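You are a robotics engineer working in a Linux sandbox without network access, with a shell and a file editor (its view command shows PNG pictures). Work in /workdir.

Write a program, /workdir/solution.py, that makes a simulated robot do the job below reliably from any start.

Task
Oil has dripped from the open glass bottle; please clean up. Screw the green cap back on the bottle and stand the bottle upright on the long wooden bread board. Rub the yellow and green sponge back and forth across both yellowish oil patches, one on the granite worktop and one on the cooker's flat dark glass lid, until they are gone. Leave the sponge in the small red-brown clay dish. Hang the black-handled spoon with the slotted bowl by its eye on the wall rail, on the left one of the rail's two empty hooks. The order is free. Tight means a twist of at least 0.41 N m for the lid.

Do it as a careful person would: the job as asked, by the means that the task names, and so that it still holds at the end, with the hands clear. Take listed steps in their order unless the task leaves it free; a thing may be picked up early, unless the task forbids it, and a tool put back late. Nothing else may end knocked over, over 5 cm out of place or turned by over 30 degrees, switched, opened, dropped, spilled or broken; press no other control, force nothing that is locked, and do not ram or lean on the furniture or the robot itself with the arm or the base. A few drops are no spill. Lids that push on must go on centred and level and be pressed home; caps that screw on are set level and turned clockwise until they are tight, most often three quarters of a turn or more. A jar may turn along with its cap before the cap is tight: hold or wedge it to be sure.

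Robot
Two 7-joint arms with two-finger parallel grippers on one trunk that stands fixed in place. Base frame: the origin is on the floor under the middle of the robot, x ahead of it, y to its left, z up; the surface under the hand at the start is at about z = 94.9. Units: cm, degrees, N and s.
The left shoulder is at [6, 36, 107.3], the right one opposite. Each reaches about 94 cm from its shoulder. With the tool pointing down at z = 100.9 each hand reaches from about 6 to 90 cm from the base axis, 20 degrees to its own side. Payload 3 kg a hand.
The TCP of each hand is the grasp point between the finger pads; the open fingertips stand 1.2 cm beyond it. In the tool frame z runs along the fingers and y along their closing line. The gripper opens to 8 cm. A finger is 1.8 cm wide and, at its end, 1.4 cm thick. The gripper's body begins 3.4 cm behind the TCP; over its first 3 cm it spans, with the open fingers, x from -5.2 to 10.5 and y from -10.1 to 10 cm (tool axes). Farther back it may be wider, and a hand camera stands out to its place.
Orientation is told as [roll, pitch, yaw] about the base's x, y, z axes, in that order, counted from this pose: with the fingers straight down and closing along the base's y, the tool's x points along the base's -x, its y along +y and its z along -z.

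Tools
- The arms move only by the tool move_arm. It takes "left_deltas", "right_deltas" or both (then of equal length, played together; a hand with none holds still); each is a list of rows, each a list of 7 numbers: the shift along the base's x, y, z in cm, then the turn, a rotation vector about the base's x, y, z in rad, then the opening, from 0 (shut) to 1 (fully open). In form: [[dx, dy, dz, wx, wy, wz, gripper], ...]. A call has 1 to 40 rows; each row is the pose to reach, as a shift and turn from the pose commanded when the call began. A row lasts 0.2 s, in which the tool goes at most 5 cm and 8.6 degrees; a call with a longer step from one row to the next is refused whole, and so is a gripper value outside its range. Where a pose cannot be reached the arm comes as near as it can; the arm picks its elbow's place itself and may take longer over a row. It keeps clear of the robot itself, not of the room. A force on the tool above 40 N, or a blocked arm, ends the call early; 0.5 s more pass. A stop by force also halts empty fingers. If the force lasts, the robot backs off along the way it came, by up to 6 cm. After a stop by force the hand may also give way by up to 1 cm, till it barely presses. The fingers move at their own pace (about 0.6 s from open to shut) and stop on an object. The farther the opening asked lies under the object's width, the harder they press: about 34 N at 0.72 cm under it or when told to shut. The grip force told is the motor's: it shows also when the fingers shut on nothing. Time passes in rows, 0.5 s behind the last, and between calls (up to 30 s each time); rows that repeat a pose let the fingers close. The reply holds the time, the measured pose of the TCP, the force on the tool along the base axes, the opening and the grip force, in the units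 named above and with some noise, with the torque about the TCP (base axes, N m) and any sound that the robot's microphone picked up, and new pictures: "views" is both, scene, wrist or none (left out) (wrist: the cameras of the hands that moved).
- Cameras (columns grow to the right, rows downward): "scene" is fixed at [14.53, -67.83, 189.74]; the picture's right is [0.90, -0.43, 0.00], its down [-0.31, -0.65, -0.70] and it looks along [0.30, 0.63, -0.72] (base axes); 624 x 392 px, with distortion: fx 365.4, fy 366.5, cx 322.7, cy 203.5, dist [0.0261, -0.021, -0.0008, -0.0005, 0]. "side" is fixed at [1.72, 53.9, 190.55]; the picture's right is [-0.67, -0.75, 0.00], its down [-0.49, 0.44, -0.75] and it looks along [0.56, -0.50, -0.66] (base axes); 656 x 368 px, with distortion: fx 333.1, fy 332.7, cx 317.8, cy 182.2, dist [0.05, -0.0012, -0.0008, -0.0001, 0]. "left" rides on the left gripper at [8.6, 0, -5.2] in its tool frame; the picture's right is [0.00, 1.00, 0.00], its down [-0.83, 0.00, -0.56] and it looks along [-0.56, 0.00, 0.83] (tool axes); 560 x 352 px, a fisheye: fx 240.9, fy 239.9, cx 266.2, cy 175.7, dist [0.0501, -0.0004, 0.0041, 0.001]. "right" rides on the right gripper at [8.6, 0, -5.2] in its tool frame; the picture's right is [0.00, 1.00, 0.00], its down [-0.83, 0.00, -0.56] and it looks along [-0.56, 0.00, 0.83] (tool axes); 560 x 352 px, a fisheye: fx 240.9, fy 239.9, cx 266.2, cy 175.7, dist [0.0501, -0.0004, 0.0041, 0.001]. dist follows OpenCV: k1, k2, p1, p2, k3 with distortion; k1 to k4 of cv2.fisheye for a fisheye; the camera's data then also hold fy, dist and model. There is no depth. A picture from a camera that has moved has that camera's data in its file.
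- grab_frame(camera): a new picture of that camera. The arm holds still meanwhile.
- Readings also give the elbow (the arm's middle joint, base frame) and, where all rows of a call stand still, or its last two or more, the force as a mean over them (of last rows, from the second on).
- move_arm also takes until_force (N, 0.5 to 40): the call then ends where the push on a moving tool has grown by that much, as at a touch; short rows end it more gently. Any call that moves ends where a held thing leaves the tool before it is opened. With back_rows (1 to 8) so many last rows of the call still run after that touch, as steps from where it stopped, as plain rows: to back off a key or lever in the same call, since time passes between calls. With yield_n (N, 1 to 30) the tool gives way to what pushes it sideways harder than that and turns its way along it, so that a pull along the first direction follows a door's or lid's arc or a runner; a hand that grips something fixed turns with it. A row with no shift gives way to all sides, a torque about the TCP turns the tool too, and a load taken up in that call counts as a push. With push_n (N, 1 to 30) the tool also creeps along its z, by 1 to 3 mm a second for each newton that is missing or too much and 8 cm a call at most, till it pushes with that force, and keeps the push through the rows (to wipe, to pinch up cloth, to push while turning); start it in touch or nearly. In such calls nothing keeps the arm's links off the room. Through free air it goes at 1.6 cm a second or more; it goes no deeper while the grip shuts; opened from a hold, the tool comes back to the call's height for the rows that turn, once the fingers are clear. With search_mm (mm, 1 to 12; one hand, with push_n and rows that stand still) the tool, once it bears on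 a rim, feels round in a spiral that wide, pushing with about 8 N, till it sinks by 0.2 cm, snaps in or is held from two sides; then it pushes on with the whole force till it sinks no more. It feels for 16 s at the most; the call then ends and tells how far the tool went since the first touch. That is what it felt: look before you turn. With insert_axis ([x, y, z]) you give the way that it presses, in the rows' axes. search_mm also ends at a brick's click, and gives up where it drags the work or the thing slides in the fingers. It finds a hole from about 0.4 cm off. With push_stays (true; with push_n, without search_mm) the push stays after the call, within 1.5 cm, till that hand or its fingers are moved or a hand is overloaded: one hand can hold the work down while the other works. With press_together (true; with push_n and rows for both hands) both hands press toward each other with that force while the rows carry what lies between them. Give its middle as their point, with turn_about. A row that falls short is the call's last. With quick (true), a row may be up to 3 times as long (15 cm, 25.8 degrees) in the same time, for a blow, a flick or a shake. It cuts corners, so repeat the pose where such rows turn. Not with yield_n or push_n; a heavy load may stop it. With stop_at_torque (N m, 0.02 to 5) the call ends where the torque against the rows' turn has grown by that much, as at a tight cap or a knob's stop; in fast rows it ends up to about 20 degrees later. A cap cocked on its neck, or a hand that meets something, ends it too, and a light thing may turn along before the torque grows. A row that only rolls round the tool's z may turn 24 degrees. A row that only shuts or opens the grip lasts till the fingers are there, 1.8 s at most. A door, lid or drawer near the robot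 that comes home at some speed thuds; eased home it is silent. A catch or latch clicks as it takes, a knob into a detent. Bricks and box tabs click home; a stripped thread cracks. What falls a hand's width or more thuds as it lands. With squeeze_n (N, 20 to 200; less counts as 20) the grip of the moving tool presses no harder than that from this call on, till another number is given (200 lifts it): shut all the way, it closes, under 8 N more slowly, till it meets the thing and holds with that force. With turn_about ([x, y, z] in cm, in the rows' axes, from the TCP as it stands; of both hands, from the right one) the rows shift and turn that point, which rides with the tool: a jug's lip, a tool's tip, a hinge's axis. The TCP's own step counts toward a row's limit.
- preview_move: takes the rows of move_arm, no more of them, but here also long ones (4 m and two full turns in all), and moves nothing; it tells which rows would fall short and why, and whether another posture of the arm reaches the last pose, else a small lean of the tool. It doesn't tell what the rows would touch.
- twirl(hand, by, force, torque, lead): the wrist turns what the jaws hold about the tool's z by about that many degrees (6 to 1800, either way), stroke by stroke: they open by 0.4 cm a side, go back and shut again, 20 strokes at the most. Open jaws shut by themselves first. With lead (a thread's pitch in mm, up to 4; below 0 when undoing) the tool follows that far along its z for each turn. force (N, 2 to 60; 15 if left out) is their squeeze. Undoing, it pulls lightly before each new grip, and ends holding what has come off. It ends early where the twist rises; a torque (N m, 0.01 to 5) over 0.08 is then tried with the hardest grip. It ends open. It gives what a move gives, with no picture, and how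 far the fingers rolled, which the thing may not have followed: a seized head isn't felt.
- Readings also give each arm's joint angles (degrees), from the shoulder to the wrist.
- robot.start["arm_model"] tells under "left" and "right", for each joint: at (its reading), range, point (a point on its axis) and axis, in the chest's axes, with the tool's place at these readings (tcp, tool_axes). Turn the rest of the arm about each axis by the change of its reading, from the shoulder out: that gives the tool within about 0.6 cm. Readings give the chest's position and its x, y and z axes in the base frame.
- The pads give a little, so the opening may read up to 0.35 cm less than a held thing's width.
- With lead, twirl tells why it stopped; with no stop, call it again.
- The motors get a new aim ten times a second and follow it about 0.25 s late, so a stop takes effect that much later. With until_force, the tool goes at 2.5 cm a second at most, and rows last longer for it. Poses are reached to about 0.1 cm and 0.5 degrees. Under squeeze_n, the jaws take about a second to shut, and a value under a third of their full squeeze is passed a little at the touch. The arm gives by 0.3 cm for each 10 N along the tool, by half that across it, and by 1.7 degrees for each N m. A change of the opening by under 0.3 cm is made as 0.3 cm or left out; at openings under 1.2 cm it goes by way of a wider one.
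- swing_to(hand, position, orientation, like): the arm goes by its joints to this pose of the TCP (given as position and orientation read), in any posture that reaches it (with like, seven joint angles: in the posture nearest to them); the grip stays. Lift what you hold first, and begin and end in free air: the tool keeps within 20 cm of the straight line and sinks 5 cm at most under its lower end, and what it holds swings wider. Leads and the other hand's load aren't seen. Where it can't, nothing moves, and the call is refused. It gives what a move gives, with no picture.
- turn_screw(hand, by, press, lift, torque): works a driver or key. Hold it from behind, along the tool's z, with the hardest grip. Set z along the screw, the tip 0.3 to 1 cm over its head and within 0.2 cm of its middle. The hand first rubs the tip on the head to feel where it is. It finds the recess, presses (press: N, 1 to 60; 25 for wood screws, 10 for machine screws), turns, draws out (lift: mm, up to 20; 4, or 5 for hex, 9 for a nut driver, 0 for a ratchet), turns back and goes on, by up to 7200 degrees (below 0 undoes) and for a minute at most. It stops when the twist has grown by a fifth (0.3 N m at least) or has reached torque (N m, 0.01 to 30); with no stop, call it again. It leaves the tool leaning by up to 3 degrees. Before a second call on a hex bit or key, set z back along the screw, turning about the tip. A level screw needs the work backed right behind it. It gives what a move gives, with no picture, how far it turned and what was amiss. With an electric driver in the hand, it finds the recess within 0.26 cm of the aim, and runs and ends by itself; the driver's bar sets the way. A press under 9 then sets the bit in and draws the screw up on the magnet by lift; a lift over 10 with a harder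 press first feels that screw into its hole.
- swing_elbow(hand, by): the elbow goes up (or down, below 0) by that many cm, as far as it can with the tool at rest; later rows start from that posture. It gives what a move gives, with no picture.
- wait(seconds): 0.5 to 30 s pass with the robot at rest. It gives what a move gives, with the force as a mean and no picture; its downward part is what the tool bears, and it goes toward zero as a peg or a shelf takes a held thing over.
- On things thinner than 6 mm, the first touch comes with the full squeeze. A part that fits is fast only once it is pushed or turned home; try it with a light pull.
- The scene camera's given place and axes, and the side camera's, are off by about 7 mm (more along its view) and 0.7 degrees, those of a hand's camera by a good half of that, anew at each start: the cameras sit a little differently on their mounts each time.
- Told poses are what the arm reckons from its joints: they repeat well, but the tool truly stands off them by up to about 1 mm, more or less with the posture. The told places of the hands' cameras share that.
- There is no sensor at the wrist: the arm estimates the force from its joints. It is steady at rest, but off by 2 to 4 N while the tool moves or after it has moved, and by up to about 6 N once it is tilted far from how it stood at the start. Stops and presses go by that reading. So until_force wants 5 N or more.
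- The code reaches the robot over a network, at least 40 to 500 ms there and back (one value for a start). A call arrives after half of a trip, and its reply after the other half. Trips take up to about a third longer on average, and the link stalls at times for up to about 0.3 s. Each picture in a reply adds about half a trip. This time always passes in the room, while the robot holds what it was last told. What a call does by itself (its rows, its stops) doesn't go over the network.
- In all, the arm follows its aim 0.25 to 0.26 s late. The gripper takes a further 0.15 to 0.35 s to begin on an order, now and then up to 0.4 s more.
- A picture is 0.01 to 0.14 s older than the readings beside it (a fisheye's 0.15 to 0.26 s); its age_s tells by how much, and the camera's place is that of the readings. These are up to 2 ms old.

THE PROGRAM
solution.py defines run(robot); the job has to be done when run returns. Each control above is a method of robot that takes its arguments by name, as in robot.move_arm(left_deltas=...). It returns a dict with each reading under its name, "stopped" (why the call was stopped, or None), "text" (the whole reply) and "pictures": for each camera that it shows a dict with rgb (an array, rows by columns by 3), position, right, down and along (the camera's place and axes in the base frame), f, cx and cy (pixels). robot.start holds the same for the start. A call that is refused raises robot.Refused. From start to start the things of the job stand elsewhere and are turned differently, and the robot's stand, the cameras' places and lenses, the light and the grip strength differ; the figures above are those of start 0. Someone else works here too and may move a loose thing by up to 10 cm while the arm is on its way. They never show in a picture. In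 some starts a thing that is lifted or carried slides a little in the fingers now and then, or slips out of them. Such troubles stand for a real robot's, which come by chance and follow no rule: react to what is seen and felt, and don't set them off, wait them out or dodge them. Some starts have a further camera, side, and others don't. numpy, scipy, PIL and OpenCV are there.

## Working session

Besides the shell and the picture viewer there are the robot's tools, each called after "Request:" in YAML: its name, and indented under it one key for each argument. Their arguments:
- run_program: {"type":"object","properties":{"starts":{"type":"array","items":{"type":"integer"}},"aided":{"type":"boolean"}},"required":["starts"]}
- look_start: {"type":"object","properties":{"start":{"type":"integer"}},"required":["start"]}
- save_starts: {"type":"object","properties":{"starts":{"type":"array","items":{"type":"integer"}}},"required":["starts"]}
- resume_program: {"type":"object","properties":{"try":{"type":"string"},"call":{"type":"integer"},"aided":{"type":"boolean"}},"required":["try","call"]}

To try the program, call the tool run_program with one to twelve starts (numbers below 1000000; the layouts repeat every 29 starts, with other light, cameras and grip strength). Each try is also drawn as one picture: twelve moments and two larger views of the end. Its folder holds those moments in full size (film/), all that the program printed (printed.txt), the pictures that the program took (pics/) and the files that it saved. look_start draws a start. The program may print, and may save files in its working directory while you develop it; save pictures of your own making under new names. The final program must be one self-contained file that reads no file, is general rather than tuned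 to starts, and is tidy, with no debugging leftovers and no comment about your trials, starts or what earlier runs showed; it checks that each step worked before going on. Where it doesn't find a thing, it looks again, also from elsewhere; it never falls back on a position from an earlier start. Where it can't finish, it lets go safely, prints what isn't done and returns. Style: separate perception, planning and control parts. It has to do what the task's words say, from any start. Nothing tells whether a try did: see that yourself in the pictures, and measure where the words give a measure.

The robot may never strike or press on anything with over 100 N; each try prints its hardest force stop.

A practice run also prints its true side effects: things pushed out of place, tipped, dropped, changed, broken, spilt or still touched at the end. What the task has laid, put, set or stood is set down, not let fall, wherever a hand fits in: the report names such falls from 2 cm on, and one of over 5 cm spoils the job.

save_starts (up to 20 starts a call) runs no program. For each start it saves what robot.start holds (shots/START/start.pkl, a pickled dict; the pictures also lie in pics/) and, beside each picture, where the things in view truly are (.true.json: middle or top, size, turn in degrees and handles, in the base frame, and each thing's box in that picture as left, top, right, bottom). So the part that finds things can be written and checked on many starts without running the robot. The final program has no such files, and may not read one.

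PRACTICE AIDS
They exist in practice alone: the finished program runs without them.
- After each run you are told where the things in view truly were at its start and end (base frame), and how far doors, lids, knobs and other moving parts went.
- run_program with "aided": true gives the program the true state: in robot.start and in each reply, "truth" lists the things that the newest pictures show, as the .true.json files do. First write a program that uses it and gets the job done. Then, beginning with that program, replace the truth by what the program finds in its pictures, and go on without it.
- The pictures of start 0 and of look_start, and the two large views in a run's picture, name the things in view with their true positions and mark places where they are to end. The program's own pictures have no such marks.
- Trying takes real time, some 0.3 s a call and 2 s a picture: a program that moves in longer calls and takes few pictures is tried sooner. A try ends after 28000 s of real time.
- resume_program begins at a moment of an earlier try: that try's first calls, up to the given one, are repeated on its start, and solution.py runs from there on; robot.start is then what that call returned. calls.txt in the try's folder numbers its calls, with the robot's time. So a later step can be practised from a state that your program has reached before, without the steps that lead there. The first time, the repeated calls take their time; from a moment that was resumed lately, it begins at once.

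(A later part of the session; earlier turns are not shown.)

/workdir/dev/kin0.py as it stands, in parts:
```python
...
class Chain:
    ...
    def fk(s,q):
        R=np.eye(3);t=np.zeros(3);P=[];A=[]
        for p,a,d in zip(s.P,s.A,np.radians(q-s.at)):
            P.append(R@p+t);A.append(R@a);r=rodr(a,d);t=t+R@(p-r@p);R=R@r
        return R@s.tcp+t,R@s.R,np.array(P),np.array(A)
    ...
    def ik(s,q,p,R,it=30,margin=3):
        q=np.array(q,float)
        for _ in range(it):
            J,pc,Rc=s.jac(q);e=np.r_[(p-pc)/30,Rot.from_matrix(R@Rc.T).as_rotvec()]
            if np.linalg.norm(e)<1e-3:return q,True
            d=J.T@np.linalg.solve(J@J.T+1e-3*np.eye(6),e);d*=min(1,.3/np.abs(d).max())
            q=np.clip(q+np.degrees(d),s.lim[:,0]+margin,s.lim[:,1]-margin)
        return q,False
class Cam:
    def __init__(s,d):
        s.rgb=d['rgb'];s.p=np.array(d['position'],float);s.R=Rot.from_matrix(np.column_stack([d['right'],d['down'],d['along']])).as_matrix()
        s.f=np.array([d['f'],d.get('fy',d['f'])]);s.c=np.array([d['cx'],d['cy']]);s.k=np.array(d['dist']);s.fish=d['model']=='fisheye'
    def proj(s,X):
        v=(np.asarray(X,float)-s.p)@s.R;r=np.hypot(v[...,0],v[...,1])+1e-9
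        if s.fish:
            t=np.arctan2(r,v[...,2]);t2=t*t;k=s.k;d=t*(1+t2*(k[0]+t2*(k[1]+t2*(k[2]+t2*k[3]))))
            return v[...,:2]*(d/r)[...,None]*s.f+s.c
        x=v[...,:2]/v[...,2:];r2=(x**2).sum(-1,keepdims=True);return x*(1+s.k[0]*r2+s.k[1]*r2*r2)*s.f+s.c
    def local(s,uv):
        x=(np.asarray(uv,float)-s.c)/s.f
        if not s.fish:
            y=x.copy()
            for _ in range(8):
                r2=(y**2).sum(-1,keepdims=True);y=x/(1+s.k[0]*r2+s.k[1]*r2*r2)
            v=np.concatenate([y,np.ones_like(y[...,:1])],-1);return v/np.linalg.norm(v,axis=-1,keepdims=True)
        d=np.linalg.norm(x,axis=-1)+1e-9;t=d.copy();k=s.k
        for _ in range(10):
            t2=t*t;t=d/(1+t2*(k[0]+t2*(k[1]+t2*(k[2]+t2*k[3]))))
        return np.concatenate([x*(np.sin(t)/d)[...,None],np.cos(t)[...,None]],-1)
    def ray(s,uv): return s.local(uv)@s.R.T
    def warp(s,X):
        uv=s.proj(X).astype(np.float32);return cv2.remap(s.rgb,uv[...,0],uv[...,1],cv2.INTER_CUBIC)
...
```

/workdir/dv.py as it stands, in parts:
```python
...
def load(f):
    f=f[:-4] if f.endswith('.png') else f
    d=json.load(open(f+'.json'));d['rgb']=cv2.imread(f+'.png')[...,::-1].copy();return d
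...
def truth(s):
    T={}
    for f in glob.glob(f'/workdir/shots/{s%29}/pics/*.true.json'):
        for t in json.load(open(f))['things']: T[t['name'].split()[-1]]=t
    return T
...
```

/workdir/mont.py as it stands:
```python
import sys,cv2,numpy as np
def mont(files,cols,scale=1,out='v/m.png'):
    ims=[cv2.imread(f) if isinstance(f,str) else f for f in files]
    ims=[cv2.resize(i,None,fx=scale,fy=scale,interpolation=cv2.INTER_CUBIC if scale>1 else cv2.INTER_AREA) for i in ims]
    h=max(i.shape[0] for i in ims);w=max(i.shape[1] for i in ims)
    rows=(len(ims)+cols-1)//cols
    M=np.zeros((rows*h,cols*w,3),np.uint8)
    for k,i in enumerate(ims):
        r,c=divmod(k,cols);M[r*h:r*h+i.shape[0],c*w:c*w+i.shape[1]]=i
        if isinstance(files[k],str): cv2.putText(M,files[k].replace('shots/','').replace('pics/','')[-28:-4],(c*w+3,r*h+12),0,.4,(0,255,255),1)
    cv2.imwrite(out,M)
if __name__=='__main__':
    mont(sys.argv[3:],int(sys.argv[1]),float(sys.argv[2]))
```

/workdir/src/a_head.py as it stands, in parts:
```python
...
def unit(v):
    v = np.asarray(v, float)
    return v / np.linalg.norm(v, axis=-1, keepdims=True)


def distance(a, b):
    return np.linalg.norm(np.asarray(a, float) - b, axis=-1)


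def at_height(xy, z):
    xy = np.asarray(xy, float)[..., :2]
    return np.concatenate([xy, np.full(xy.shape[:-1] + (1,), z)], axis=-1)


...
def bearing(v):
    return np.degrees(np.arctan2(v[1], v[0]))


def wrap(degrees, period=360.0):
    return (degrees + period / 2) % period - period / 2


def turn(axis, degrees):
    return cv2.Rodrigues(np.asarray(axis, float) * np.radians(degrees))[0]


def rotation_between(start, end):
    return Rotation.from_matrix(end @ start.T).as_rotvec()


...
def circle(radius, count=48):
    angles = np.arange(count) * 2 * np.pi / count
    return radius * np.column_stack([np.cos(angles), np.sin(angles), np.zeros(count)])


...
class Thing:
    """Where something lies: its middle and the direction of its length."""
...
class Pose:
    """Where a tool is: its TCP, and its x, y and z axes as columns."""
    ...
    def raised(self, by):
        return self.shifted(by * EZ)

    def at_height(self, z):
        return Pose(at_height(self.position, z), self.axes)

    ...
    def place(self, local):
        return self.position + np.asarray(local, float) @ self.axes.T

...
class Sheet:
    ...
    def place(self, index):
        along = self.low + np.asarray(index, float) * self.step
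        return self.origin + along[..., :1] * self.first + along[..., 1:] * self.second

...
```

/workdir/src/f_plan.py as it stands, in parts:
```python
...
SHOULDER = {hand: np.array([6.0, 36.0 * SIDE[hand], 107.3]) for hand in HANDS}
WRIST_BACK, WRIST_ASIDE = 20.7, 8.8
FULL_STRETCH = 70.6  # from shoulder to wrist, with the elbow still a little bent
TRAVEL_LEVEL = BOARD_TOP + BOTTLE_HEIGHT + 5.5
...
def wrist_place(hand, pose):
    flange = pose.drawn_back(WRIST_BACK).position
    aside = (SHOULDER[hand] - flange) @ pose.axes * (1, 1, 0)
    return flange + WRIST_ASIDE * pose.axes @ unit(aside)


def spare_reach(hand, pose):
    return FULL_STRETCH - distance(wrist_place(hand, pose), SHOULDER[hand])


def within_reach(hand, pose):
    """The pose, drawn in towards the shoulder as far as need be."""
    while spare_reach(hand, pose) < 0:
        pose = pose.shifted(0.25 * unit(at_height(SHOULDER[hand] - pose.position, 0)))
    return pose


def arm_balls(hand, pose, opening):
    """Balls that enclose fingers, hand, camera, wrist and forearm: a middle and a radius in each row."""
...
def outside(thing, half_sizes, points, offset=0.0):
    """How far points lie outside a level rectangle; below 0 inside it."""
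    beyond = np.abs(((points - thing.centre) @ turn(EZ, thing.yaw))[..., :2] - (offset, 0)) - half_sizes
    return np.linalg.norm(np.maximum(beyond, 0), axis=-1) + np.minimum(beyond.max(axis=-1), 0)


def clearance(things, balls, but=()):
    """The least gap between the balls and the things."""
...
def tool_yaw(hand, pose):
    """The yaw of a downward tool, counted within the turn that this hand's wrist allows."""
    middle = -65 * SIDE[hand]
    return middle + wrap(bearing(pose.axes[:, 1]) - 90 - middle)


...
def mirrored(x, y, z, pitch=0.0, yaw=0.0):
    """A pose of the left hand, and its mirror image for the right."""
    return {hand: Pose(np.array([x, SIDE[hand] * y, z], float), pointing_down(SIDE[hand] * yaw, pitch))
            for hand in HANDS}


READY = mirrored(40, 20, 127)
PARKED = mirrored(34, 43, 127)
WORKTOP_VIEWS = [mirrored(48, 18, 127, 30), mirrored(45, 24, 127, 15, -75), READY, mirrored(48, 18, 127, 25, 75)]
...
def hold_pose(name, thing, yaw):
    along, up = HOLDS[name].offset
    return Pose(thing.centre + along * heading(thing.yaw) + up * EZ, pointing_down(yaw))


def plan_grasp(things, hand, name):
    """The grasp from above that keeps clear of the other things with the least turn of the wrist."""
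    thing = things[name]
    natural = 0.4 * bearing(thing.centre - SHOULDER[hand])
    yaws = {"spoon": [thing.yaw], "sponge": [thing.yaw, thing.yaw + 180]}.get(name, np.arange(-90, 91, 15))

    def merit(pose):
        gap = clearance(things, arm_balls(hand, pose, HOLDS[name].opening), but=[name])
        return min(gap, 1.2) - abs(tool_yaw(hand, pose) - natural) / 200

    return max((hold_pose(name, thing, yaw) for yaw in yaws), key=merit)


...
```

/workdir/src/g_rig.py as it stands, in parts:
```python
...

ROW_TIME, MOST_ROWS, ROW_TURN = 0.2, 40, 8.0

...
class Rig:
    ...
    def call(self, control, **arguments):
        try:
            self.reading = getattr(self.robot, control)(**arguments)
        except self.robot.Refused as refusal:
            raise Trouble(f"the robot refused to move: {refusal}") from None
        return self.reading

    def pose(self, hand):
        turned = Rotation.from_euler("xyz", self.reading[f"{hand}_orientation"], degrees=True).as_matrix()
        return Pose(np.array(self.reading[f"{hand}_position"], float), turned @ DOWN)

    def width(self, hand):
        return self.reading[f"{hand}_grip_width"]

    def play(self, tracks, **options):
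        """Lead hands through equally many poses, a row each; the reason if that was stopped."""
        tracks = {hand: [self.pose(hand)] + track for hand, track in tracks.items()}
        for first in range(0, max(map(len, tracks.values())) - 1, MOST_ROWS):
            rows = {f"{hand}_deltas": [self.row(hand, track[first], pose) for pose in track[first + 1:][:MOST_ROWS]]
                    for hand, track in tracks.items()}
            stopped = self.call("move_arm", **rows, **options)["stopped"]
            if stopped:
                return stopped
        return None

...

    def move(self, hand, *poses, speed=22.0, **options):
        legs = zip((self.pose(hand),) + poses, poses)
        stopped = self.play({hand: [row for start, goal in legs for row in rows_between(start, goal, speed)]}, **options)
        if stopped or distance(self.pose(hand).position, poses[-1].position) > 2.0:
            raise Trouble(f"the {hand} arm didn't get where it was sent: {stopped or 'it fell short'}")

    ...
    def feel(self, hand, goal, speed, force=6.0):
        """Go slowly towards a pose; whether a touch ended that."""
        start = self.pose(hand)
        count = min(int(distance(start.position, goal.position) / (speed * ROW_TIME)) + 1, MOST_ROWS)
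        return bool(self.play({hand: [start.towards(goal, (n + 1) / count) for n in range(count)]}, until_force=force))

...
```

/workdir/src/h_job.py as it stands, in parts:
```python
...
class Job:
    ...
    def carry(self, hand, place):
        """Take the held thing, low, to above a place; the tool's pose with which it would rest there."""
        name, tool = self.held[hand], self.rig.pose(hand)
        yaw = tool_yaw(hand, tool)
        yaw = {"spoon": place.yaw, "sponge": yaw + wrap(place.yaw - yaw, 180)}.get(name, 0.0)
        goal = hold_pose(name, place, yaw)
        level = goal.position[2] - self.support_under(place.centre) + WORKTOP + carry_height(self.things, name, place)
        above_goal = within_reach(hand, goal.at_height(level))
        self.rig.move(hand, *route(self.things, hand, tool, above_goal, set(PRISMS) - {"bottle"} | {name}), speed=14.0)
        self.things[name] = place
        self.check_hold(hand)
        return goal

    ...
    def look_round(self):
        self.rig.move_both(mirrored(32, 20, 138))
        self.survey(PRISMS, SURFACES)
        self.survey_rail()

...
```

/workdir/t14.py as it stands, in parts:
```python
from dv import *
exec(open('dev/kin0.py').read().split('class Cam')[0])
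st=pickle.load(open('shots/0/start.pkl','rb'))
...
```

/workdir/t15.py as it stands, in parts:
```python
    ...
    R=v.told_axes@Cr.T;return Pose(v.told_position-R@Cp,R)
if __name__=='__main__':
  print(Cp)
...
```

```bash
cd /workdir && cat > fake.py <<'EOF'
import dv,sys
from dv import *
exec(open('dev/kin0.py').read().split('class Cam')[0])
import warnings;warnings.simplefilter('ignore')
class Fake:
    class Refused(Exception):pass
    def __init__(s,n,shove=None):
        st=pickle.load(open(f'shots/{n}/start.pkl','rb'));s.c={h:Chain(st,h) for h in HANDS};s.q={h:s.c[h].at.copy() for h in HANDS}
        s.P={h:Pose(*s.c[h].fk(s.q[h])[:2]) for h in HANDS};s.w={h:8. for h in HANDS};s.t=0;s.held={};s.notes=[];s.m=99;s.gap=(99,);s.n=0;s.aa=(99,)
        T=truth(n);o=np.array(T['6']['top'])-[84.8,-13,137.1];s.o=o
        c=np.array(T['sponge']['corners'])[:,:2];e=max(c[1]-c[0],c[2]-c[1],key=np.linalg.norm)
        s.T=dict(bottle=Thing(at_height(T['bottle']['centre'],WORKTOP)),cap=Thing(o+[52,-15,95.7]),sponge=Thing(at_height(T['sponge']['centre'],96.5),wrap(bearing(e),180)),dish=Thing(at_height(T['dish']['centre'],98.5)),board=Thing(at_height(T['board']['centre'],96.2),T['board']['yaw']),spoon=Thing(np.array(T['spoon']['centre'])-[8.25,0,0]))
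        if shove: s.T[shove[0]].centre+=shove[1]
        s.start=s.reply(None)
    def reply(s,stopped):
        r=dict(stopped=stopped,time=s.t,pictures={h:None for h in HANDS})
        for h in HANDS:r.update({h+'_position':s.P[h].position.copy(),h+'_orientation':Rotation.from_matrix(s.P[h].axes@DOWN).as_euler('xyz',degrees=True),h+'_grip_width':s.w[h]})
        return r
    def where(s):
        import traceback;return '/'.join(f.name for f in traceback.extract_stack() if 'h_job' in f.filename)[15:]
    def balls(s,h):
        p,R,P,A=s.c[h].fk(s.q[h]);b=A[5]*(-SIDE[h])
        L=[(*(P[1]+t*(P[3]-P[1])),7) for t in(.5,1)]+[(*(P[3]+t*(P[5]-P[3])),6) for t in(.3,.6,1)]+[(*(P[5]+8*b+t*unit(P[3]-P[5])),5) for t in(0,7,14)]
        return np.vstack([arm_balls(h,s.P[h],s.w[h])[:-3],L])
    def move_arm(s,left_deltas=None,right_deltas=None,**k):
        D={h:np.array(d) for h,d in zip(HANDS,(left_deltas,right_deltas)) if d is not None};P0=dict(s.P);s.t+=.8;s.n+=1
        for h,d in D.items():
            assert 1<=len(d)<=40;z=np.vstack([np.zeros(7),d]);assert np.linalg.norm(np.diff(z[:,:3],axis=0),axis=1).max()<=5
            r=Rotation.from_rotvec(z[:,3:6]);assert (r[1:]*r[:-1].inv()).magnitude().max()<.15 and np.linalg.norm(np.diff(z[:,3:6],axis=0),axis=1).max()<.15+9*('x' in sys.argv),(s.where(),z)
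            g=d[0,6]*8
            if g>0:
                if h in s.held and s.held[h][0]=='spoon' and s.P[h].position[2]>120: s.hung=True
                s.held.pop(h,None);s.w[h]=g
            elif h not in s.held:
                n=min(HOLDS,key=lambda n:distance(s.T[n].centre[:2],s.P[h].position[:2])+99*(n=='cap' and h=='left' and s.P[h].position[2]>100));t=s.T[n]
                s.held[h]=(n,(t.centre-s.P[h].position)@s.P[h].axes,t.yaw-tool_yaw(h,s.P[h]));s.w[h]=dict(bottle=2.6 if s.P[h].position[2]>112 else 6.5,cap=3.2,sponge=2.4,spoon=1.5)[n]
        for i in range(len(d)):
            s.t+=.2
            for h,d in D.items():
                s.P[h]=Pose(P0[h].position+d[i,:3],Rotation.from_rotvec(d[i,3:6]).as_matrix()@P0[h].axes)
                c=s.c[h];s.q[h],ok=c.ik(s.q[h],s.P[h].position,s.P[h].axes,margin=0)
                m=min((s.q[h]-c.lim[:,0]).min(),(c.lim[:,1]-s.q[h]).min());s.m=min(s.m,m)
                if (not ok or m<3) and (h,s.where()) not in [x[:2] for x in s.notes]:s.notes.append((h,s.where(),ok,s.q[h].round(),s.P[h].position.round()))
                if h in s.held:
                    n,off,dy=s.held[h];s.T[n]=Thing(s.P[h].place(off),dy+tool_yaw(h,s.P[h]))
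                b=s.balls(h);near=distance(s.P[h].position[:2],s.T['bottle'].centre[:2])<6
                g=clearance({'bottle':s.T['bottle']},b[19:] if near else b)
                if g<s.gap[0]:s.gap=(round(g,1),h,s.where())
                b2=s.balls(OTHER[h]);g=(distance(b[:,None,:3],b2[:,:3])-b[:,3:]-b2[:,3]).min()
                if g<s.aa[0]:s.aa=(round(g,1),h,s.where())
                if 'until_force' in k and h in s.held and d[-1,2]<-1.2:
                    z=s.T[n].centre[2];xy=s.T[n].centre
                    lv=BOARD_TOP if outside(s.T['board'],(23,10),xy)<0 else DISH_FLOOR if distance(xy[:2],s.T['dish'].centre[:2])<3 else WORKTOP
                    rest=dict(bottle=lv,sponge=lv+1.6,cap=lv+.8 if z<110 else 121.1,spoon=lv+.8 if z<110 else 136.5-7.55)[n]
                    if z<=rest:
                        s.P[h]=s.P[h].raised(rest-z);s.T[n].centre[2]=rest;return s.reply('force')
        return s.reply(None)
    def twirl(s,hand,**k):
        s.held.pop(hand,None);s.w[hand]=5;s.t+=36;s.P[hand]=Pose(s.P[hand].position-.3*EZ,turn(EZ,84)@s.P[hand].axes);s.q[hand][6]-=84;return dict(s.reply('the twist at the wrist rose to the torque asked for'),**{'fingers rolled':264})
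def trial(n,shove=None):
    r=Fake(n,shove);cp=lambda k:Thing(r.T[k].centre.copy(),r.T[k].yaw)
    dv.View=lambda *a:None;dv.Rig.calibrate=lambda s,v:None
    for k in PRISMS: setattr(dv,'find_'+k,lambda *a,k=k:cp(k))
    dv.find_capped_bottle=lambda *a:cp('bottle');dv.find_past_load=lambda v,k,b:cp(k);dv.find_hook=lambda v:r.o+[85,-13,142.6]
    dv.find_patch=lambda v,l:circle(4.5)+r.o+([50,-47,94.9] if l else [40,-10,94.9]);dv.oil_left=lambda *a:0;dv.spoon_hangs=lambda *a:True
    dv.cap_in_hand=lambda v,t,d:np.array([0,0,d]);dv.eye_in_hand=lambda v,t,d:np.array([6.75,0,d])
    j=Job(r);t=time.time();u=j.do()
    print(n,shove or '',u,'t%.0f calls %d margin %.0f'%(r.t,r.n,r.m),'bottle',(r.T['bottle'].centre-r.T['board'].centre)[:2].round(),*r.gap,'|',*r.aa,r.notes,'%.0fs'%(time.time()-t))
if __name__=='__main__':
    for n in [int(a) for a in sys.argv[1:] if a!='x']: trial(n)
EOF
python3 fake.py 0
```

```text
Traceback (most recent call last):
  File "/workdir/fake.py", line 70, in <module>
    for n in [int(a) for a in sys.argv[1:] if a!='x']: trial(n)
                                                       ~~~~~^^^
  File "/workdir/fake.py", line 67, in trial
    j=Job(r);t=time.time();u=j.do()
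                             ~~~~^^
  File "/workdir/src/h_job.py", line 413, in do
    troubles = [(failure, self.attempt(step, names)) for failure, step, names in steps]
                          ~~~~~~~~~~~~^^^^^^^^^^^^^
  File "/workdir/src/h_job.py", line 391, in attempt
    step()
    ~~~~^^
  File "/workdir/src/h_job.py", line 368, in hang_spoon
    self.rig.move(hand, *path[1:])
    ~~~~~~~~~~~~~^^^^^^^^^^^^^^^^^
  File "/workdir/src/g_rig.py", line 63, in move
    stopped = self.play({hand: [row for start, goal in legs for row in rows_between(start, goal, speed)]}, **options)
  File "/workdir/src/g_rig.py", line 52, in play
    stopped = self.call("move_arm", **rows, **options)["stopped"]
              ~~~~~~~~~^^^^^^^^^^^^^^^^^^^^^^^^^^^^^^^
  File "/workdir/src/g_rig.py", line 34, in call
    self.reading = getattr(self.robot, control)(**arguments)
                   ~~~~~~~~~~~~~~~~~~~~~~~~~~~~^^^^^^^^^^^^^
  File "/workdir/fake.py", line 29, in move_arm
    r=Rotation.from_rotvec(z[:,3:6]);assert (r[1:]*r[:-1].inv()).magnitude().max()<.15 and np.linalg.norm(np.diff(z[:,3:6],axis=0),axis=1).max()<.15+9*('x' in sys.argv),(s.where(),z)
                                            ^^^^^^^^^^^^^^^^^^^^^^^^^^^^^^^^^^^^^^^^^^^^^^^^^^^^^^^^^^^^^^^^^^^^^^^^^^^^^^^^^^^^^^^^^^^^^^^^^^^^^^^^^^^^^^^^^^^^^^^^^^^^
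AssertionError: ('_spoon', array([[ 0.  ,  0.  ,  0.  ,  0.  ,  0.  ,  0.  ,  0.  ],
       [ 0.31,  0.22,  0.08, -0.03,  0.  ,  0.03,  0.  ],
       [ 0.92,  0.67,  0.25, -0.09,  0.  ,  0.09,  0.  ],
       [ 1.83,  1.33,  0.5 , -0.19,  0.  ,  0.19,  0.  ],
       [ 2.75,  2.  ,  0.75, -0.28,  0.  ,  0.28,  0.  ],
       [ 3.67,  2.67,  1.  , -0.37,  0.  ,  0.37,  0.  ],
       [ 4.58,  3.33,  1.25, -0.46,  0.  ,  0.46,  0.  ],
       [ 5.5 ,  4.  ,  1.5 , -0.56,  0.  ,  0.56,  0.  ],
       [ 6.42,  4.67,  1.75, -0.65,  0.  ,  0.65,  0.  ],
       [ 7.33,  5.33,  2.  , -0.74,  0.  ,  0.74,  0.  ],
       [ 8.25,  6.  ,  2.25, -0.83,  0.  ,  0.83,  0.  ],
       [ 9.17,  6.67,  2.5 , -0.93,  0.  ,  0.93,  0.  ],
       [10.08,  7.33,  2.75, -1.02,  0.  ,  1.02,  0.  ],
       [10.69,  7.78,  2.92, -1.08,  0.  ,  1.08,  0.  ],
       [11.  ,  8.  ,  3.  , -1.11,  0.  ,  1.11,  0.  ],
       [11.33,  8.22,  3.  , -1.14,  0.  ,  1.14,  0.  ],
       [12.  ,  8.67,  3.  , -1.2 ,  0.  ,  1.2 ,  0.  ],
       [13.  ,  9.33,  3.  , -1.3 ,  0.  ,  1.3 ,  0.  ],
       [14.  , 10.  ,  3.  , -1.39,  0.  ,  1.39,  0.  ],
       [15.  , 10.67,  3.  , -1.48, -0.  ,  1.48,  0.  ],
       [16.  , 11.33,  3.  , -1.57,  0.  ,  1.57,  0.  ],
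       [17.  , 12.  ,  3.  , -1.67, -0.  ,  1.67,  0.  ],
       [18.  , 12.67,  3.  , -1.76, -0.  ,  1.76,  0.  ],
       [19.  , 13.33,  3.  , -1.85, -0.  ,  1.85,  0.  ],
       [20.  , 14.  ,  3.  , -1.94, -0.  ,  1.94,  0.  ],
       [21.  , 14.67,  3.  , -2.04,  0.  ,  2.04,  0.  ],
       [22.  , 15.33,  3.  , -2.13,  0.  ,  2.13,  0.  ],
       [22.67, 15.78,  3.  , -2.19, -0.  ,  2.19,  0.  ],
       [23.  , 16.  ,  3.  , -2.22,  0.  ,  2.22,  0.  ],
       [23.89, 16.67,  3.  ,  2.22,  0.  , -2.22,  0.  ],
       [25.67, 18.  ,  3.  ,  2.22,  0.  , -2.22,  0.  ],
       [28.33, 20.  ,  3.  ,  2.22,  0.  , -2.22,  0.  ],
       [30.11, 21.33,  3.  ,  2.22,  0.  , -2.22,  0.  ],
       [31.  , 22.  ,  3.  ,  2.22,  0.  , -2.22,  0.  ]]))
```

```bash
cd /workdir && python3 - <<'EOF'
s=open('src/g_rig.py').read()
a=s.index('    def play(');b=s.index('    def move(')
s=s[:a]+'''    def rows(self, hand, track):
        """As many rows as fit into one call, for a track that begins where the hand is."""
        rows = []
        for pose in track[1:MOST_ROWS + 1]:
            rotation = rotation_between(track[0].axes, pose.axes)
            if np.linalg.norm(rotation) > np.radians(MOST_TURN):
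                break
            rows.append(np.hstack([pose.position - track[0].position, rotation, self.opening[hand] / FULL_OPENING]).tolist())
        return rows

    def play(self, tracks, **options):
        """Lead hands through equally many poses, a row each; the reason if that was stopped."""
        tracks = {hand: [self.pose(hand)] + track for hand, track in tracks.items()}
        while True:
            rows = {hand: self.rows(hand, track) for hand, track in tracks.items()}
            count = min(map(len, rows.values()))
            if count == 0:
                return None
            stopped = self.call("move_arm", **{f"{hand}_deltas": rows[hand][:count] for hand in rows}, **options)["stopped"]
            if stopped:
                return stopped
            tracks = {hand: track[count:] for hand, track in tracks.items()}

'''+s[b:]
s=s.replace("ROW_TIME, MOST_ROWS, ROW_TURN = 0.2, 40, 8.0","ROW_TIME, ROW_TURN = 0.2, 8.0\nMOST_ROWS, MOST_TURN = 40, 175.0  # in one call")
open('src/g_rig.py','w').write(s)
EOF
(python3 fake.py x $(seq 0 2 28) > v/f0.txt 2>&1 & python3 fake.py x $(seq 1 2 27) > v/f1.txt 2>&1; wait); cat v/f0.txt v/f1.txt | sed 's/array//g; s/np.//g' | cut -c1-330
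```

```text
0  [] t323 calls 117 margin 18 bottle [ 0. 10.] 3.4 left bottle/bottle_held | 6.0 right bottle/set_cap_on [] 2s
2  [] t322 calls 117 margin 20 bottle [-0. 12.] 3.4 left bottle/bottle_held | 6.0 right bottle/set_cap_on [] 2s
4  [] t323 calls 117 margin 16 bottle [-0. 12.] 3.4 left bottle/bottle_held | 6.0 right bottle/set_cap_on [] 2s
6  [] t328 calls 118 margin 8 bottle [-0. 12.] 3.7 left bottle/bottle_held | 6.0 right bottle/set_cap_on [] 2s
8  [] t322 calls 117 margin 11 bottle [-0. 10.] 3.4 left bottle/bottle_held | 6.0 right bottle/set_cap_on [] 2s
10  [] t321 calls 117 margin 4 bottle [-0. 12.] 3.4 left bottle/bottle_held | 6.0 right bottle/set_cap_on [] 2s
12  [] t322 calls 117 margin 16 bottle [-0. 12.] 3.4 left bottle/bottle_held | 6.0 right bottle/set_cap_on [] 2s
14  [] t322 calls 117 margin 21 bottle [ 1. 14.] 3.4 left bottle/bottle_held | 6.0 right bottle/set_cap_on [] 2s
16  [] t324 calls 117 margin 9 bottle [ 1. 14.] 3.7 left bottle/bottle_held | 6.0 right bottle/set_cap_on [] 2s
18  [] t327 calls 118 margin 3 bottle [-0. 10.] 3.4 left bottle/bottle_held | 6.0 right _spoon/fetch/take/go [('right', '_patches/fetch/take', True, ([ 14., -45.,  26., 171.,  22.,  53., -84.]), ([ 29., -20.,  97.]))] 2s
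20  [] t323 calls 117 margin 8 bottle [-0. 12.] 3.4 left bottle/bottle_held | 6.0 right bottle/set_cap_on [] 2s
22  [] t322 calls 117 margin 23 bottle [ 0. 12.] 3.4 left bottle/bottle_held | 6.0 right bottle/set_cap_on [] 2s
24  [] t322 calls 117 margin 1 bottle [-0. 10.] 3.4 left bottle/bottle_held | 6.0 right bottle/set_cap_on [('right', '_patches/fetch/take', True, ([  0., -52.,  24., 171.,  22.,  60.,  32.]), ([ 31., -26.,  99.])), ('right', '_patches/rub/carry', True, ([  1., -50.,  25., 173.,  23.,  57.,  32.]), ([ 31., -26.,  98.]))] 2s
26  [] t324 calls 118 margin 16 bottle [-0. 12.] 3.4 left bottle/bottle_held | 6.0 right bottle/set_cap_on [] 2s
28  [] t320 calls 117 margin 9 bottle [-0. 10.] 3.4 left bottle/bottle_held | 6.0 right bottle/set_cap_on [] 2s
1  [] t321 calls 117 margin 3 bottle [-0. 12.] 3.4 left bottle/bottle_held | 6.0 right bottle/set_cap_on [] 2s
3  [] t322 calls 117 margin 0 bottle [-0. 10.] 3.4 left bottle/bottle_held | 3.1 left _round [('right', '_patches/fetch/take', True, ([ 13., -52.,  21., 171.,  19.,  60., -57.]), ([ 29., -22., 100.])), ('right', '_patches/rub/carry', True, ([ 14., -50.,  22., 173.,  20.,  56., -57.]), ([ 29., -22.,  98.]))] 2s
5  [] t323 calls 117 margin 19 bottle [-0. 12.] 3.7 left bottle/bottle_held | 6.0 right bottle/set_cap_on [] 2s
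7  [] t322 calls 117 margin 10 bottle [-0. 12.] 3.4 left bottle/bottle_held | 6.0 right bottle/set_cap_on [] 2s
9  [] t328 calls 119 margin 2 bottle [-0. 12.] 3.4 left bottle/bottle_held | 3.6 left _sponge/fetch/take/go [('right', '_patches/rub', True, ([ -47.,  -11.,   26.,  146.,    7.,   44., -206.]), ([ 47., -52.,  97.]))] 2s
11  [] t323 calls 117 margin 21 bottle [-0. 12.] 3.4 left bottle/bottle_held | 6.0 right bottle/set_cap_on [] 2s
13  [] t321 calls 117 margin 7 bottle [-0. 12.] 3.7 left bottle/bottle_held | 3.0 left _round [] 2s
15  [] t323 calls 117 margin 13 bottle [-0. 10.] 3.4 left bottle/bottle_held | 6.0 right bottle/set_cap_on [] 2s
17  [] t309 calls 116 margin 4 bottle [ -4. -18.] 3.4 left bottle/bottle_held | 6.0 right bottle/set_cap_on [] 2s
19  [] t312 calls 116 margin 22 bottle [ -4. -18.] 3.4 left bottle/bottle_held | 3.6 left _round [] 2s
21  [] t322 calls 117 margin 8 bottle [-0. 10.] 3.4 left bottle/bottle_held | 5.9 right _spoon/fetch/take/go [] 2s
23  [] t310 calls 116 margin 22 bottle [ -4. -18.] 3.4 left bottle/bottle_held | 6.0 right bottle/set_cap_on [] 2s
25  [] t315 calls 117 margin 22 bottle [  0. -17.] 3.4 left bottle/bottle_held | 5.1 left _round [] 2s
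27  [] t324 calls 117 margin 18 bottle [-0. 12.] 3.4 left bottle/bottle_held | 1.5 left _round [] 2s
```

```bash
cd /workdir && python3 - <<'EOF'
s=open('src/f_plan.py').read()
s=s.replace("FULL_STRETCH = 70.6  # from shoulder to wrist, with the elbow still a little bent","LEAST_STRETCH, FULL_STRETCH = 25.5, 70.6  # from shoulder to wrist, with some play left in the elbow")
s=s.replace('''def spare_reach(hand, pose):
    return FULL_STRETCH - distance(wrist_place(hand, pose), SHOULDER[hand])
''','''def stretch(hand, pose):
    return distance(wrist_place(hand, pose), SHOULDER[hand])


def spare_reach(hand, pose):
    return min(FULL_STRETCH - stretch(hand, pose), stretch(hand, pose) - LEAST_STRETCH)
''').replace("while spare_reach(hand, pose) < 0:","while stretch(hand, pose) > FULL_STRETCH:")
s=s.replace("PARKED = mirrored(34, 43, 127)",'PARKED = {"left": mirrored(34, 43, 127)["left"], "right": mirrored(38, 57, 127)["right"]}')
open('src/f_plan.py','w').write(s)
s=open('src/h_job.py').read()
s=s.replace('''        yaw = tool_yaw(hand, tool)
        yaw = {"spoon": place.yaw, "sponge": yaw + wrap(place.yaw - yaw, 180)}.get(name, 0.0)
        goal = hold_pose(name, place, yaw)
''','''        goal = hold_pose(name, place, place.yaw)
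''').replace("mirrored(32, 20, 138)","mirrored(32, 22, 138)")
open('src/h_job.py','w').write(s)
s=open('src/g_rig.py').read()
s=s.replace('''        turned = Rotation.from_euler("xyz", self.reading[f"{hand}_orientation"], degrees=True).as_matrix()''','''        turned = Rotation.from_euler("xyz", self.reading[f"{hand}_orientation"], degrees=True).as_matrix()''')
open('src/g_rig.py','w').write(s)
EOF
cat > dev/wrap.py <<'EOF'


# ---- development logging ----
import traceback as _tb, time as _time
np.set_printoptions(precision=2, suppress=True, linewidth=250)
def _log(*a):
    with open('log.txt', 'a') as f: print(*a, file=f)
class _Proxy:
    def __init__(s, r): s.r = r; s.start = r.start; s.Refused = r.Refused; s.n = 0; s.T = {}; s.truth(r.start)
    def truth(s, r):
        for t in r.get('truth') or []:
            if 'rail' in t['name']: continue
            c = np.array(list(t.get('centre', t.get('top'))) + [t.get('tilt', 0) / 10, t.get('yaw', 0) / 30])
            if t['name'] not in s.T or np.abs(c - s.T[t['name']]).max() > 0.15:
                s.T[t['name']] = c; _log('      T', t['name'].split()[-1], c[:3], 'tilt', t.get('tilt'), 'yaw', t.get('yaw'))
    def __getattr__(s, name):
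        def f(**k):
            w = '/'.join(x.name for x in _tb.extract_stack() if x.name in dir(Job) + dir(Rig) and x.name not in ('do', 'attempt', 'play', 'call'))
            s.n += 1
            try: r = getattr(s.r, name)(**k)
            except Exception as e: _log(s.n, w, 'REFUSED', e); raise
            hs = [h for h in HANDS if h + '_deltas' in k or k.get('hand') == h]
            for h in hs:
                _log(s.n, 't%.1f' % r['time'], w, h[0].upper(), r[h + '_position'], r[h + '_orientation'], 'F', r[h + '_force'], 'M', r[h + '_ft_torque'], 'w', r[h + '_grip_width'], r[h + '_grasp_force'], 'q', np.round(r[h + '_joint angles']).astype(int), r['stopped'] or '', r.get('fingers rolled', ''))
            if 'search_mm' in k: _log('   >>', ' | '.join(l for l in r['text'].split('\n') if not l.startswith(('left_', 'right_', 'chest', 'time'))))
            s.truth(r)
            return r
        return f
def _spy(name):
    g = globals()[name]
    def f(*a, **k):
        globals()['DBG'] = None; t = _time.process_time(); r = g(*a, **k); o = r
        if name == 'find_patch' and r is not None: o = (r.mean(0), np.ptp(r, axis=0))
        if isinstance(r, Thing): o = (r.centre, round(float(r.yaw), 1))
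        d = globals()['DBG']
        if d is not None and name == 'find_patch': d = d[1]
        _log('    =', name, str(o).replace('array', ''), '' if d is None else str(d).replace('array', '').replace('np.float64', ''), '%.1fs' % (_time.process_time() - t)); return r
    globals()[name] = f
for _n in [n for n in list(globals()) if n.startswith(('find_', 'calibrate_', 'plan_')) and n != 'plan_grasp'] + ['oil_left', 'spoon_hangs', 'cap_in_hand', 'eye_in_hand']: _spy(_n)
_run = run
_print = print
def print(*a, **k):
    _print(*a, **k)
    if 'file' not in k: _log('!!', *a)
def run(robot):
    try: _run(_Proxy(robot))
    except Exception: _log(_tb.format_exc()); raise
EOF
cat > build.sh <<'EOF'
#!/bin/bash
cd /workdir; cat src/*.py > solution.py; [ "$1" = final ] || cat dev/wrap.py >> solution.py; python3 -m py_compile solution.py && wc -l solution.py
EOF
chmod +x build.sh; ./build.sh; (python3 fake.py x $(seq 0 2 28) > v/f0.txt 2>&1 & python3 fake.py x $(seq 1 2 27) > v/f1.txt 2>&1; wait); cat v/f0.txt v/f1.txt | sed 's/array//g; s/np.//g; s/left bottle.bottle_held//; s/6.0 right bottle.set_cap_on//' | cut -c1-330
```

```text
1569 solution.py
0  [] t324 calls 117 margin 18 bottle [ 0. 10.] 3.4  |  [] 2s
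2  [] t324 calls 117 margin 20 bottle [-0. 12.] 3.4  |  [] 2s
4  [] t324 calls 117 margin 16 bottle [-0. 12.] 3.4  |  [] 2s
6  [] t324 calls 117 margin 13 bottle [-0. 12.] 3.7  |  [] 2s
8  [] t323 calls 117 margin 11 bottle [-0. 10.] 3.4  |  [] 2s
10  [] t354 calls 129 margin 7 bottle [-0. 12.] 3.4  | 3.9 left _patches/fetch/take/go [] 2s
12  [] t323 calls 117 margin 16 bottle [-0. 12.] 3.4  |  [] 2s
14  [] t324 calls 117 margin 21 bottle [ 1. 14.] 3.4  |  [] 2s
16  [] t359 calls 129 margin 19 bottle [ 1. 14.] 3.7  |  [] 2s
18  [] t354 calls 129 margin 14 bottle [-0. 10.] 3.4  |  [] 2s
20  [] t357 calls 129 margin 17 bottle [-0. 12.] 3.4  | 4.4 left _patches/fetch/take/go [] 2s
22  [] t323 calls 117 margin 22 bottle [ 0. 12.] 3.4  |  [] 2s
24  [] t356 calls 129 margin 15 bottle [-0. 10.] 3.4  | 5.9 left _patches/fetch/take/go [] 2s
26  [] t325 calls 118 margin 16 bottle [-0. 12.] 3.4  |  [] 2s
28  [] t321 calls 117 margin 9 bottle [-0. 10.] 3.4  |  [] 2s
1  [] t355 calls 129 margin 0 bottle [-0. 12.] 3.4  |  [('left', '_patches/fetch/take/go', False, ([ 12.,   9.,  57.,  83.,  -7.,  92., 119.]), ([ 32., -16., 127.])), ('left', '_patches/fetch/take/look_again', True, ([ 99.,  23., -38.,  93.,  15.,  69., 118.]), ([ 32., -24., 107.])), ('left', '_patches/fetch/take', True, ([ 99.,
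3  [] t357 calls 129 margin 13 bottle [-0. 10.] 3.4  | 3.3 left _round [] 2s
5  [] t324 calls 117 margin 23 bottle [-0. 12.] 3.7  |  [] 2s
7  [] t323 calls 117 margin 10 bottle [-0. 12.] 3.4  |  [] 2s
9  [] t324 calls 118 margin 18 bottle [-0. 12.] 3.4  |  [] 2s
11  [] t325 calls 117 margin 21 bottle [-0. 12.] 3.4  |  [] 2s
13  [] t323 calls 117 margin 7 bottle [-0. 12.] 3.7  | 2.9 left _round [] 2s
15  [] t324 calls 117 margin 13 bottle [-0. 10.] 3.4  |  [] 2s
17  [] t310 calls 116 margin 4 bottle [ -4. -18.] 3.4  |  [] 2s
19  [] t313 calls 116 margin 22 bottle [ -4. -18.] 3.4  | 3.7 left _round [] 2s
21  [] t356 calls 129 margin 14 bottle [-0. 10.] 3.4  |  [] 2s
23  [] t311 calls 116 margin 22 bottle [ -4. -18.] 3.4  |  [] 2s
25  [] t316 calls 117 margin 22 bottle [  0. -17.] 3.4  | 5.3 left _round [] 2s
27  [] t326 calls 117 margin 18 bottle [-0. 12.] 3.4  | 1.7 left _round [] 2s
```

```bash
cd /workdir && sed -i 's/natural = 0.4 \* bearing/natural = 0.8 * bearing/; s/    middle = -65 \* SIDE\[hand\]/    middle = bearing(pose.position - SHOULDER[hand]) - 45 * SIDE[hand]/' src/f_plan.py && python3 fake.py x 1 9 10 17 && ./build.sh
```

```text
1  [] t356 calls 129 margin 15 bottle [-0. 12.] 3.4 left bottle/bottle_held | 6.0 right bottle/set_cap_on [] 2s
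9  [] t324 calls 118 margin 18 bottle [-0. 12.] 3.4 left bottle/bottle_held | 6.0 right bottle/set_cap_on [] 2s
10  [] t354 calls 129 margin 7 bottle [-0. 12.] 3.4 left bottle/bottle_held | 4.7 left _patches/fetch/take/go [] 2s
17  [] t311 calls 116 margin 4 bottle [ -4. -18.] 3.4 left bottle/bottle_held | 6.0 right bottle/set_cap_on [] 2s
1569 solution.py
```

Request:
run_program:
  starts: [0,5,17,1]
  aided: true

```text
start 0: the program ran to its end; ended at 849 s after 319 calls; force stops 0; side effects: sponge tipped; sponge is still touched; picture: runs/007_start0/film.png
truly, at the start (base frame, cm): screw-top oil bottle middle [35.8, 10.4, 107.3], turned -26.0 degrees; long bread board middle [65.9, -10.0, 95.7], turned -90.0 degrees; sponge middle [41.3, -22.3, 96.5]; small clay dish middle [56.4, 34.3, 96.8], turned -94.0 degrees; slotted spoon middle [66.6, 18.0, 95.7], turned -90.0 degrees; tool rail hook 6 top [84.8, -13.0, 137.1], turned -90.0 degrees
truly, at the end (base frame, cm): screw-top oil bottle middle [61.2, 1.7, 108.9], turned -58.0 degrees; long bread board middle [65.9, -10.0, 95.7], turned -90.0 degrees; sponge middle [37.9, -57.1, 124.6]; small clay dish middle [56.4, 34.3, 96.8], turned -94.0 degrees; slotted spoon middle [66.6, 18.2, 95.7], turned -90.0 degrees; tool rail hook 6 top [84.8, -13.0, 137.1], turned -90.0 degrees; coffee cup middle [69.2, 53.6, 119.6], turned 71.0 degrees; cooker glass lid middle [49.1, -77.5, 94.0], turned to -0.0 degrees (shut 0.0, open 90.0); microwave time dial middle [62.1, 71.2, 111.9], turned to -0.0 degrees (shut 0.0, open 330.0); coffee cup middle [71.5, 59.8, 117.2], turned -58.0 degrees; coffee cup middle [69.2, 56.9, 105.1], turned 7.0 degrees; coffee cup middle [75.9, 53.4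, 117.5], turned -164.0 degrees
truly, parts that move: microwave time dial turns from 0 (shut) to 330 (open) degrees: -0 at the start, -0 to -0 on the way, -0 at the end; microwave stop button slides from 0 (shut) to 3 (open) mm: -0 at the start, -0 to -0 on the way, -0 at the end; top green drawer slides from 0 (shut) to 390 (open) mm: 0 at the start, 0 to 0 on the way, 0 at the end; cooker glass lid turns from 0 (shut) to 90 (open) degrees: -0 at the start, -0 to -0 on the way, -0 at the end; middle burner knob turns from 0 (shut) to 180 (open) degrees: 0 at the start, 0 to 0 on the way, 0 at the end; oven dial turns from 0 (shut) to 240 (open) degrees: 0 at the start, 0 to 0 on the way, 0 at the end; front left burner knob turns from 0 (shut) to 180 (open) degrees: 0 at the start, 0 to 0 on the way, 0 at the end; microwave start button slides from 0 (shut) to 3 (open) mm: -0 at the start, -0 to -0 on the way, -0 at the end
Trouble: the oil on the cooker lid isn't gone.
Trouble: the oil on the cooker lid isn't gone.
Trouble: the sponge isn't where it was.
Trouble: the sponge isn't where it was.
Trouble: the sponge isn't where it was.
Trouble: the sponge isn't where it was.
Trouble: the sponge isn't where it was.
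Trouble: the left arm didn't get where it was sent: it fell short.
Trouble: the right arm didn't get where it was sent: stopped in row 5 (right hand): the held thing left the tool; the commanded pose is now the measured one.
Trouble: the spoon isn't where it was.
Trouble: the spoon isn't where it was.
Trouble: the spoon isn't where it was.
Not done: the sponge isn't in the dish (the sponge isn't where it was); the spoon isn't on its hook (the spoon isn't where it was).

start 5: the program ran to its end; ended at 1036 s after 426 calls; force stops 0; side effects: none; picture: runs/007_start5/film.png
truly, at the start (base frame, cm): screw-top oil bottle middle [51.7, 7.6, 107.3], turned -109.0 degrees; long bread board middle [75.0, -8.5, 95.7], turned -89.0 degrees; sponge middle [47.3, -22.9, 96.5]; small clay dish middle [48.3, 41.8, 96.8], turned 156.0 degrees; slotted spoon middle [71.6, 18.2, 95.7], turned -90.0 degrees; tool rail hook 6 top [89.8, -13.0, 137.1], turned -90.0 degrees
truly, at the end (base frame, cm): screw-top oil bottle middle [74.8, 2.8, 108.9], turned -121.0 degrees; long bread board middle [75.0, -8.5, 95.7], turned -89.0 degrees; sponge middle [48.7, 42.4, 98.8]; small clay dish middle [48.3, 41.8, 96.8], turned 156.0 degrees; slotted spoon middle [90.0, -12.9, 120.7], turned 100.0 degrees; tool rail hook 6 top [89.8, -13.0, 137.1], turned -90.0 degrees; serving spoon middle [90.1, -24.5, 119.6], turned -90.0 degrees; coffee cup middle [74.2, 53.6, 119.6], turned 71.0 degrees; lid middle [74.8, 2.8, 120.9], turned 10.0 degrees
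truly, parts that move: top green drawer slides from 0 (shut) to 390 (open) mm: 0 at the start, 0 to 0 on the way, 0 at the end; cooker glass lid turns from 0 (shut) to 90 (open) degrees: -0 at the start, -0 to -0 on the way, -0 at the end; oven dial turns from 0 (shut) to 240 (open) degrees: 0 at the start, 0 to 0 on the way, 0 at the end; front left burner knob turns from 0 (shut) to 180 (open) degrees: 0 at the start, 0 to 0 on the way, 0 at the end; back left burner knob turns from 0 (shut) to 180 (open) degrees: 0 at the start, 0 to 0 on the way, 0 at the end; middle burner knob turns from 0 (shut) to 180 (open) degrees: 0 at the start, 0 to 0 on the way, 0 at the end; microwave time dial turns from 0 (shut) to 330 (open) degrees: -0 at the start, -0 to -0 on the way, -0 at the end; microwave stop button slides from 0 (shut) to 3 (open) mm: -0 at the start, -0 to -0 on the way, -0 at the end
Trouble: the bottle isn't where it was.
Trouble: the bottle isn't where it was.
Trouble: the bottle isn't where it was.
Trouble: the bottle isn't where it was.
Trouble: the bottle isn't where it was.
Trouble: the oil on the cooker lid isn't gone.
Trouble: the oil on the cooker lid isn't gone.
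Trouble: the sponge isn't where it was.
Trouble: the oil on the cooker lid isn't gone.
Trouble: the oil on the cooker lid isn't gone.
Trouble: the sponge isn't where it was.
Trouble: the dish isn't where it was.
Trouble: the dish isn't where it was.
Trouble: the dish isn't where it was.
Trouble: the dish isn't where it was.
Not done: the bottle isn't capped and on the board (the bottle isn't where it was); the oil isn't wiped up (the oil on the cooker lid isn't gone); the sponge isn't in the dish (the dish isn't where it was).

start 17: the program ran to its end; ended at 1137 s after 439 calls; force stops 0; side effects: sponge tipped; sponge was dropped, not set down; picture: runs/007_start17/film.png
truly, at the start (base frame, cm): screw-top oil bottle middle [51.1, 17.5, 107.3], turned -22.0 degrees; long bread board middle [70.0, 1.5, 95.7], turned -89.0 degrees; sponge middle [44.2, -13.0, 96.5]; small clay dish middle [35.3, 39.9, 96.8], turned 137.0 degrees; slotted spoon middle [66.6, 28.2, 95.7], turned -90.0 degrees; tool rail hook 6 top [84.8, -3.0, 137.1], turned -90.0 degrees
truly, at the end (base frame, cm): screw-top oil bottle middle [65.8, -15.7, 108.9], turned -70.0 degrees; long bread board middle [70.0, 1.5, 95.7], turned -89.0 degrees; sponge middle [39.1, -10.9, 96.5]; small clay dish middle [35.3, 39.9, 96.8], turned 137.0 degrees; slotted spoon middle [85.0, -3.2, 120.7], turned 98.0 degrees; tool rail hook 6 top [84.8, -3.0, 137.1], turned -90.0 degrees; cooker glass lid middle [49.1, -67.5, 94.0], turned to -0.0 degrees (shut 0.0, open 90.0); bottle opener middle [85.1, 18.7, 126.5], turned -90.0 degrees; sauce spoon middle [85.1, 25.5, 124.6], turned -90.0 degrees; potato masher middle [85.1, 12.5, 122.6], turned -90.0 degrees; lid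 middle [65.8, -15.7, 120.8], turned -95.0 degrees; tea strainer middle [85.0, 4.5, 127.1], turned -90.0 degrees; balloon whisk middle [85.2, 31.6, 120.8], turned -80.0 degrees
truly, parts that move: top green drawer slides from 0 (shut) to 390 (open) mm: 0 at the start, 0 to 0 on the way, 0 at the end; oven dial turns from 0 (shut) to 240 (open) degrees: 0 at the start, 0 to 0 on the way, 0 at the end; cooker glass lid turns from 0 (shut) to 90 (open) degrees: -0 at the start, -0 to -0 on the way, -0 at the end; front left burner knob turns from 0 (shut) to 180 (open) degrees: 0 at the start, 0 to 0 on the way, 0 at the end; back left burner knob turns from 0 (shut) to 180 (open) degrees: 0 at the start, 0 to 0 on the way, 0 at the end; middle burner knob turns from 0 (shut) to 180 (open) degrees: 0 at the start, 0 to 0 on the way, 0 at the end
Trouble: the cap has slid in the fingers.
Trouble: the cap has slid in the fingers.
Trouble: the oil on the cooker lid isn't gone.
Trouble: the oil on the cooker lid isn't gone.
Trouble: the oil on the cooker lid isn't gone.
Trouble: the oil on the cooker lid isn't gone.
Trouble: the sponge isn't where it was.
Trouble: the sponge isn't where it was.
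Trouble: the sponge isn't where it was.
Trouble: the sponge isn't where it was.
Trouble: the sponge isn't where it was.
Not done: the sponge isn't in the dish (the sponge isn't where it was).

start 1: the program ran to its end; ended at 665 s after 282 calls; force stops 0; side effects: sponge was dropped, not set down; picture: runs/007_start1/film.png
truly, at the start (base frame, cm): screw-top oil bottle middle [45.3, -23.7, 107.3], turned -69.0 degrees; long bread board middle [70.0, -8.5, 95.7], turned -89.0 degrees; sponge middle [32.2, -24.0, 96.5]; small clay dish middle [56.8, 33.9, 96.8], turned 143.0 degrees; slotted spoon middle [66.6, 18.2, 95.7], turned -90.0 degrees; tool rail hook 6 top [84.8, -13.0, 137.1], turned -90.0 degrees
truly, at the end (base frame, cm): screw-top oil bottle middle [69.8, 3.1, 108.9], turned -70.0 degrees; long bread board middle [70.0, -8.5, 95.7], turned -89.0 degrees; sponge middle [56.7, 33.7, 97.5]; small clay dish middle [56.7, 33.8, 96.8], turned 143.0 degrees; slotted spoon middle [84.9, -13.1, 120.7], turned 99.0 degrees; tool rail hook 6 top [84.8, -13.0, 137.1], turned -90.0 degrees; coffee cup middle [69.2, 53.6, 119.6], turned 71.0 degrees; serving spoon middle [85.0, -24.5, 119.6], turned -90.0 degrees; microwave time dial middle [62.1, 71.2, 111.9], turned to -0.0 degrees (shut 0.0, open 330.0); coffee cup middle [71.5, 59.8, 117.2], turned -58.0 degrees; coffee cup middle [69.2, 56.9, 105.1], turned 7.0 degrees; lid middle [69.8, 3.1, 120.9], turned 4.0 degrees; coffee cup middle [75.9, 53.4, 117.5], turned -164.0 degrees; microwave stop button middle [60.2, 72.6, 105.4], slid to -0.0 (shut 0.0, open 0.3)
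truly, parts that move: microwave stop button slides from 0 (shut) to 3 (open) mm: -0 at the start, -0 to -0 on the way, -0 at the end; microwave time dial turns from 0 (shut) to 330 (open) degrees: -0 at the start, -0 to -0 on the way, -0 at the end; oven dial turns from 0 (shut) to 240 (open) degrees: 0 at the start, 0 to 0 on the way, 0 at the end; top green drawer slides from 0 (shut) to 390 (open) mm: 0 at the start, 0 to 0 on the way, 0 at the end; cooker glass lid turns from 0 (shut) to 90 (open) degrees: -0 at the start, -0 to -0 on the way, -0 at the end; front left burner knob turns from 0 (shut) to 180 (open) degrees: 0 at the start, 0 to 0 on the way, 0 at the end; back left burner knob turns from 0 (shut) to 180 (open) degrees: 0 at the start, 0 to 0 on the way, 0 at the end; microwave start button slides from 0 (shut) to 3 (open) mm: -0 at the start, -0 to -0 on the way, -0 at the end
Trouble: the sponge isn't where it was.
Trouble: the sponge isn't where it was.
Trouble: the sponge isn't where it was.
Trouble: the sponge isn't where it was.
Trouble: the sponge isn't where it was.
Trouble: the sponge isn't where it was.
Trouble: the dish isn't where it was.
Trouble: the dish isn't where it was.
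Trouble: the dish isn't where it was.
Trouble: the dish isn't where it was.
Not done: the oil isn't wiped up (the sponge isn't where it was); the sponge isn't in the dish (the dish isn't where it was).
```

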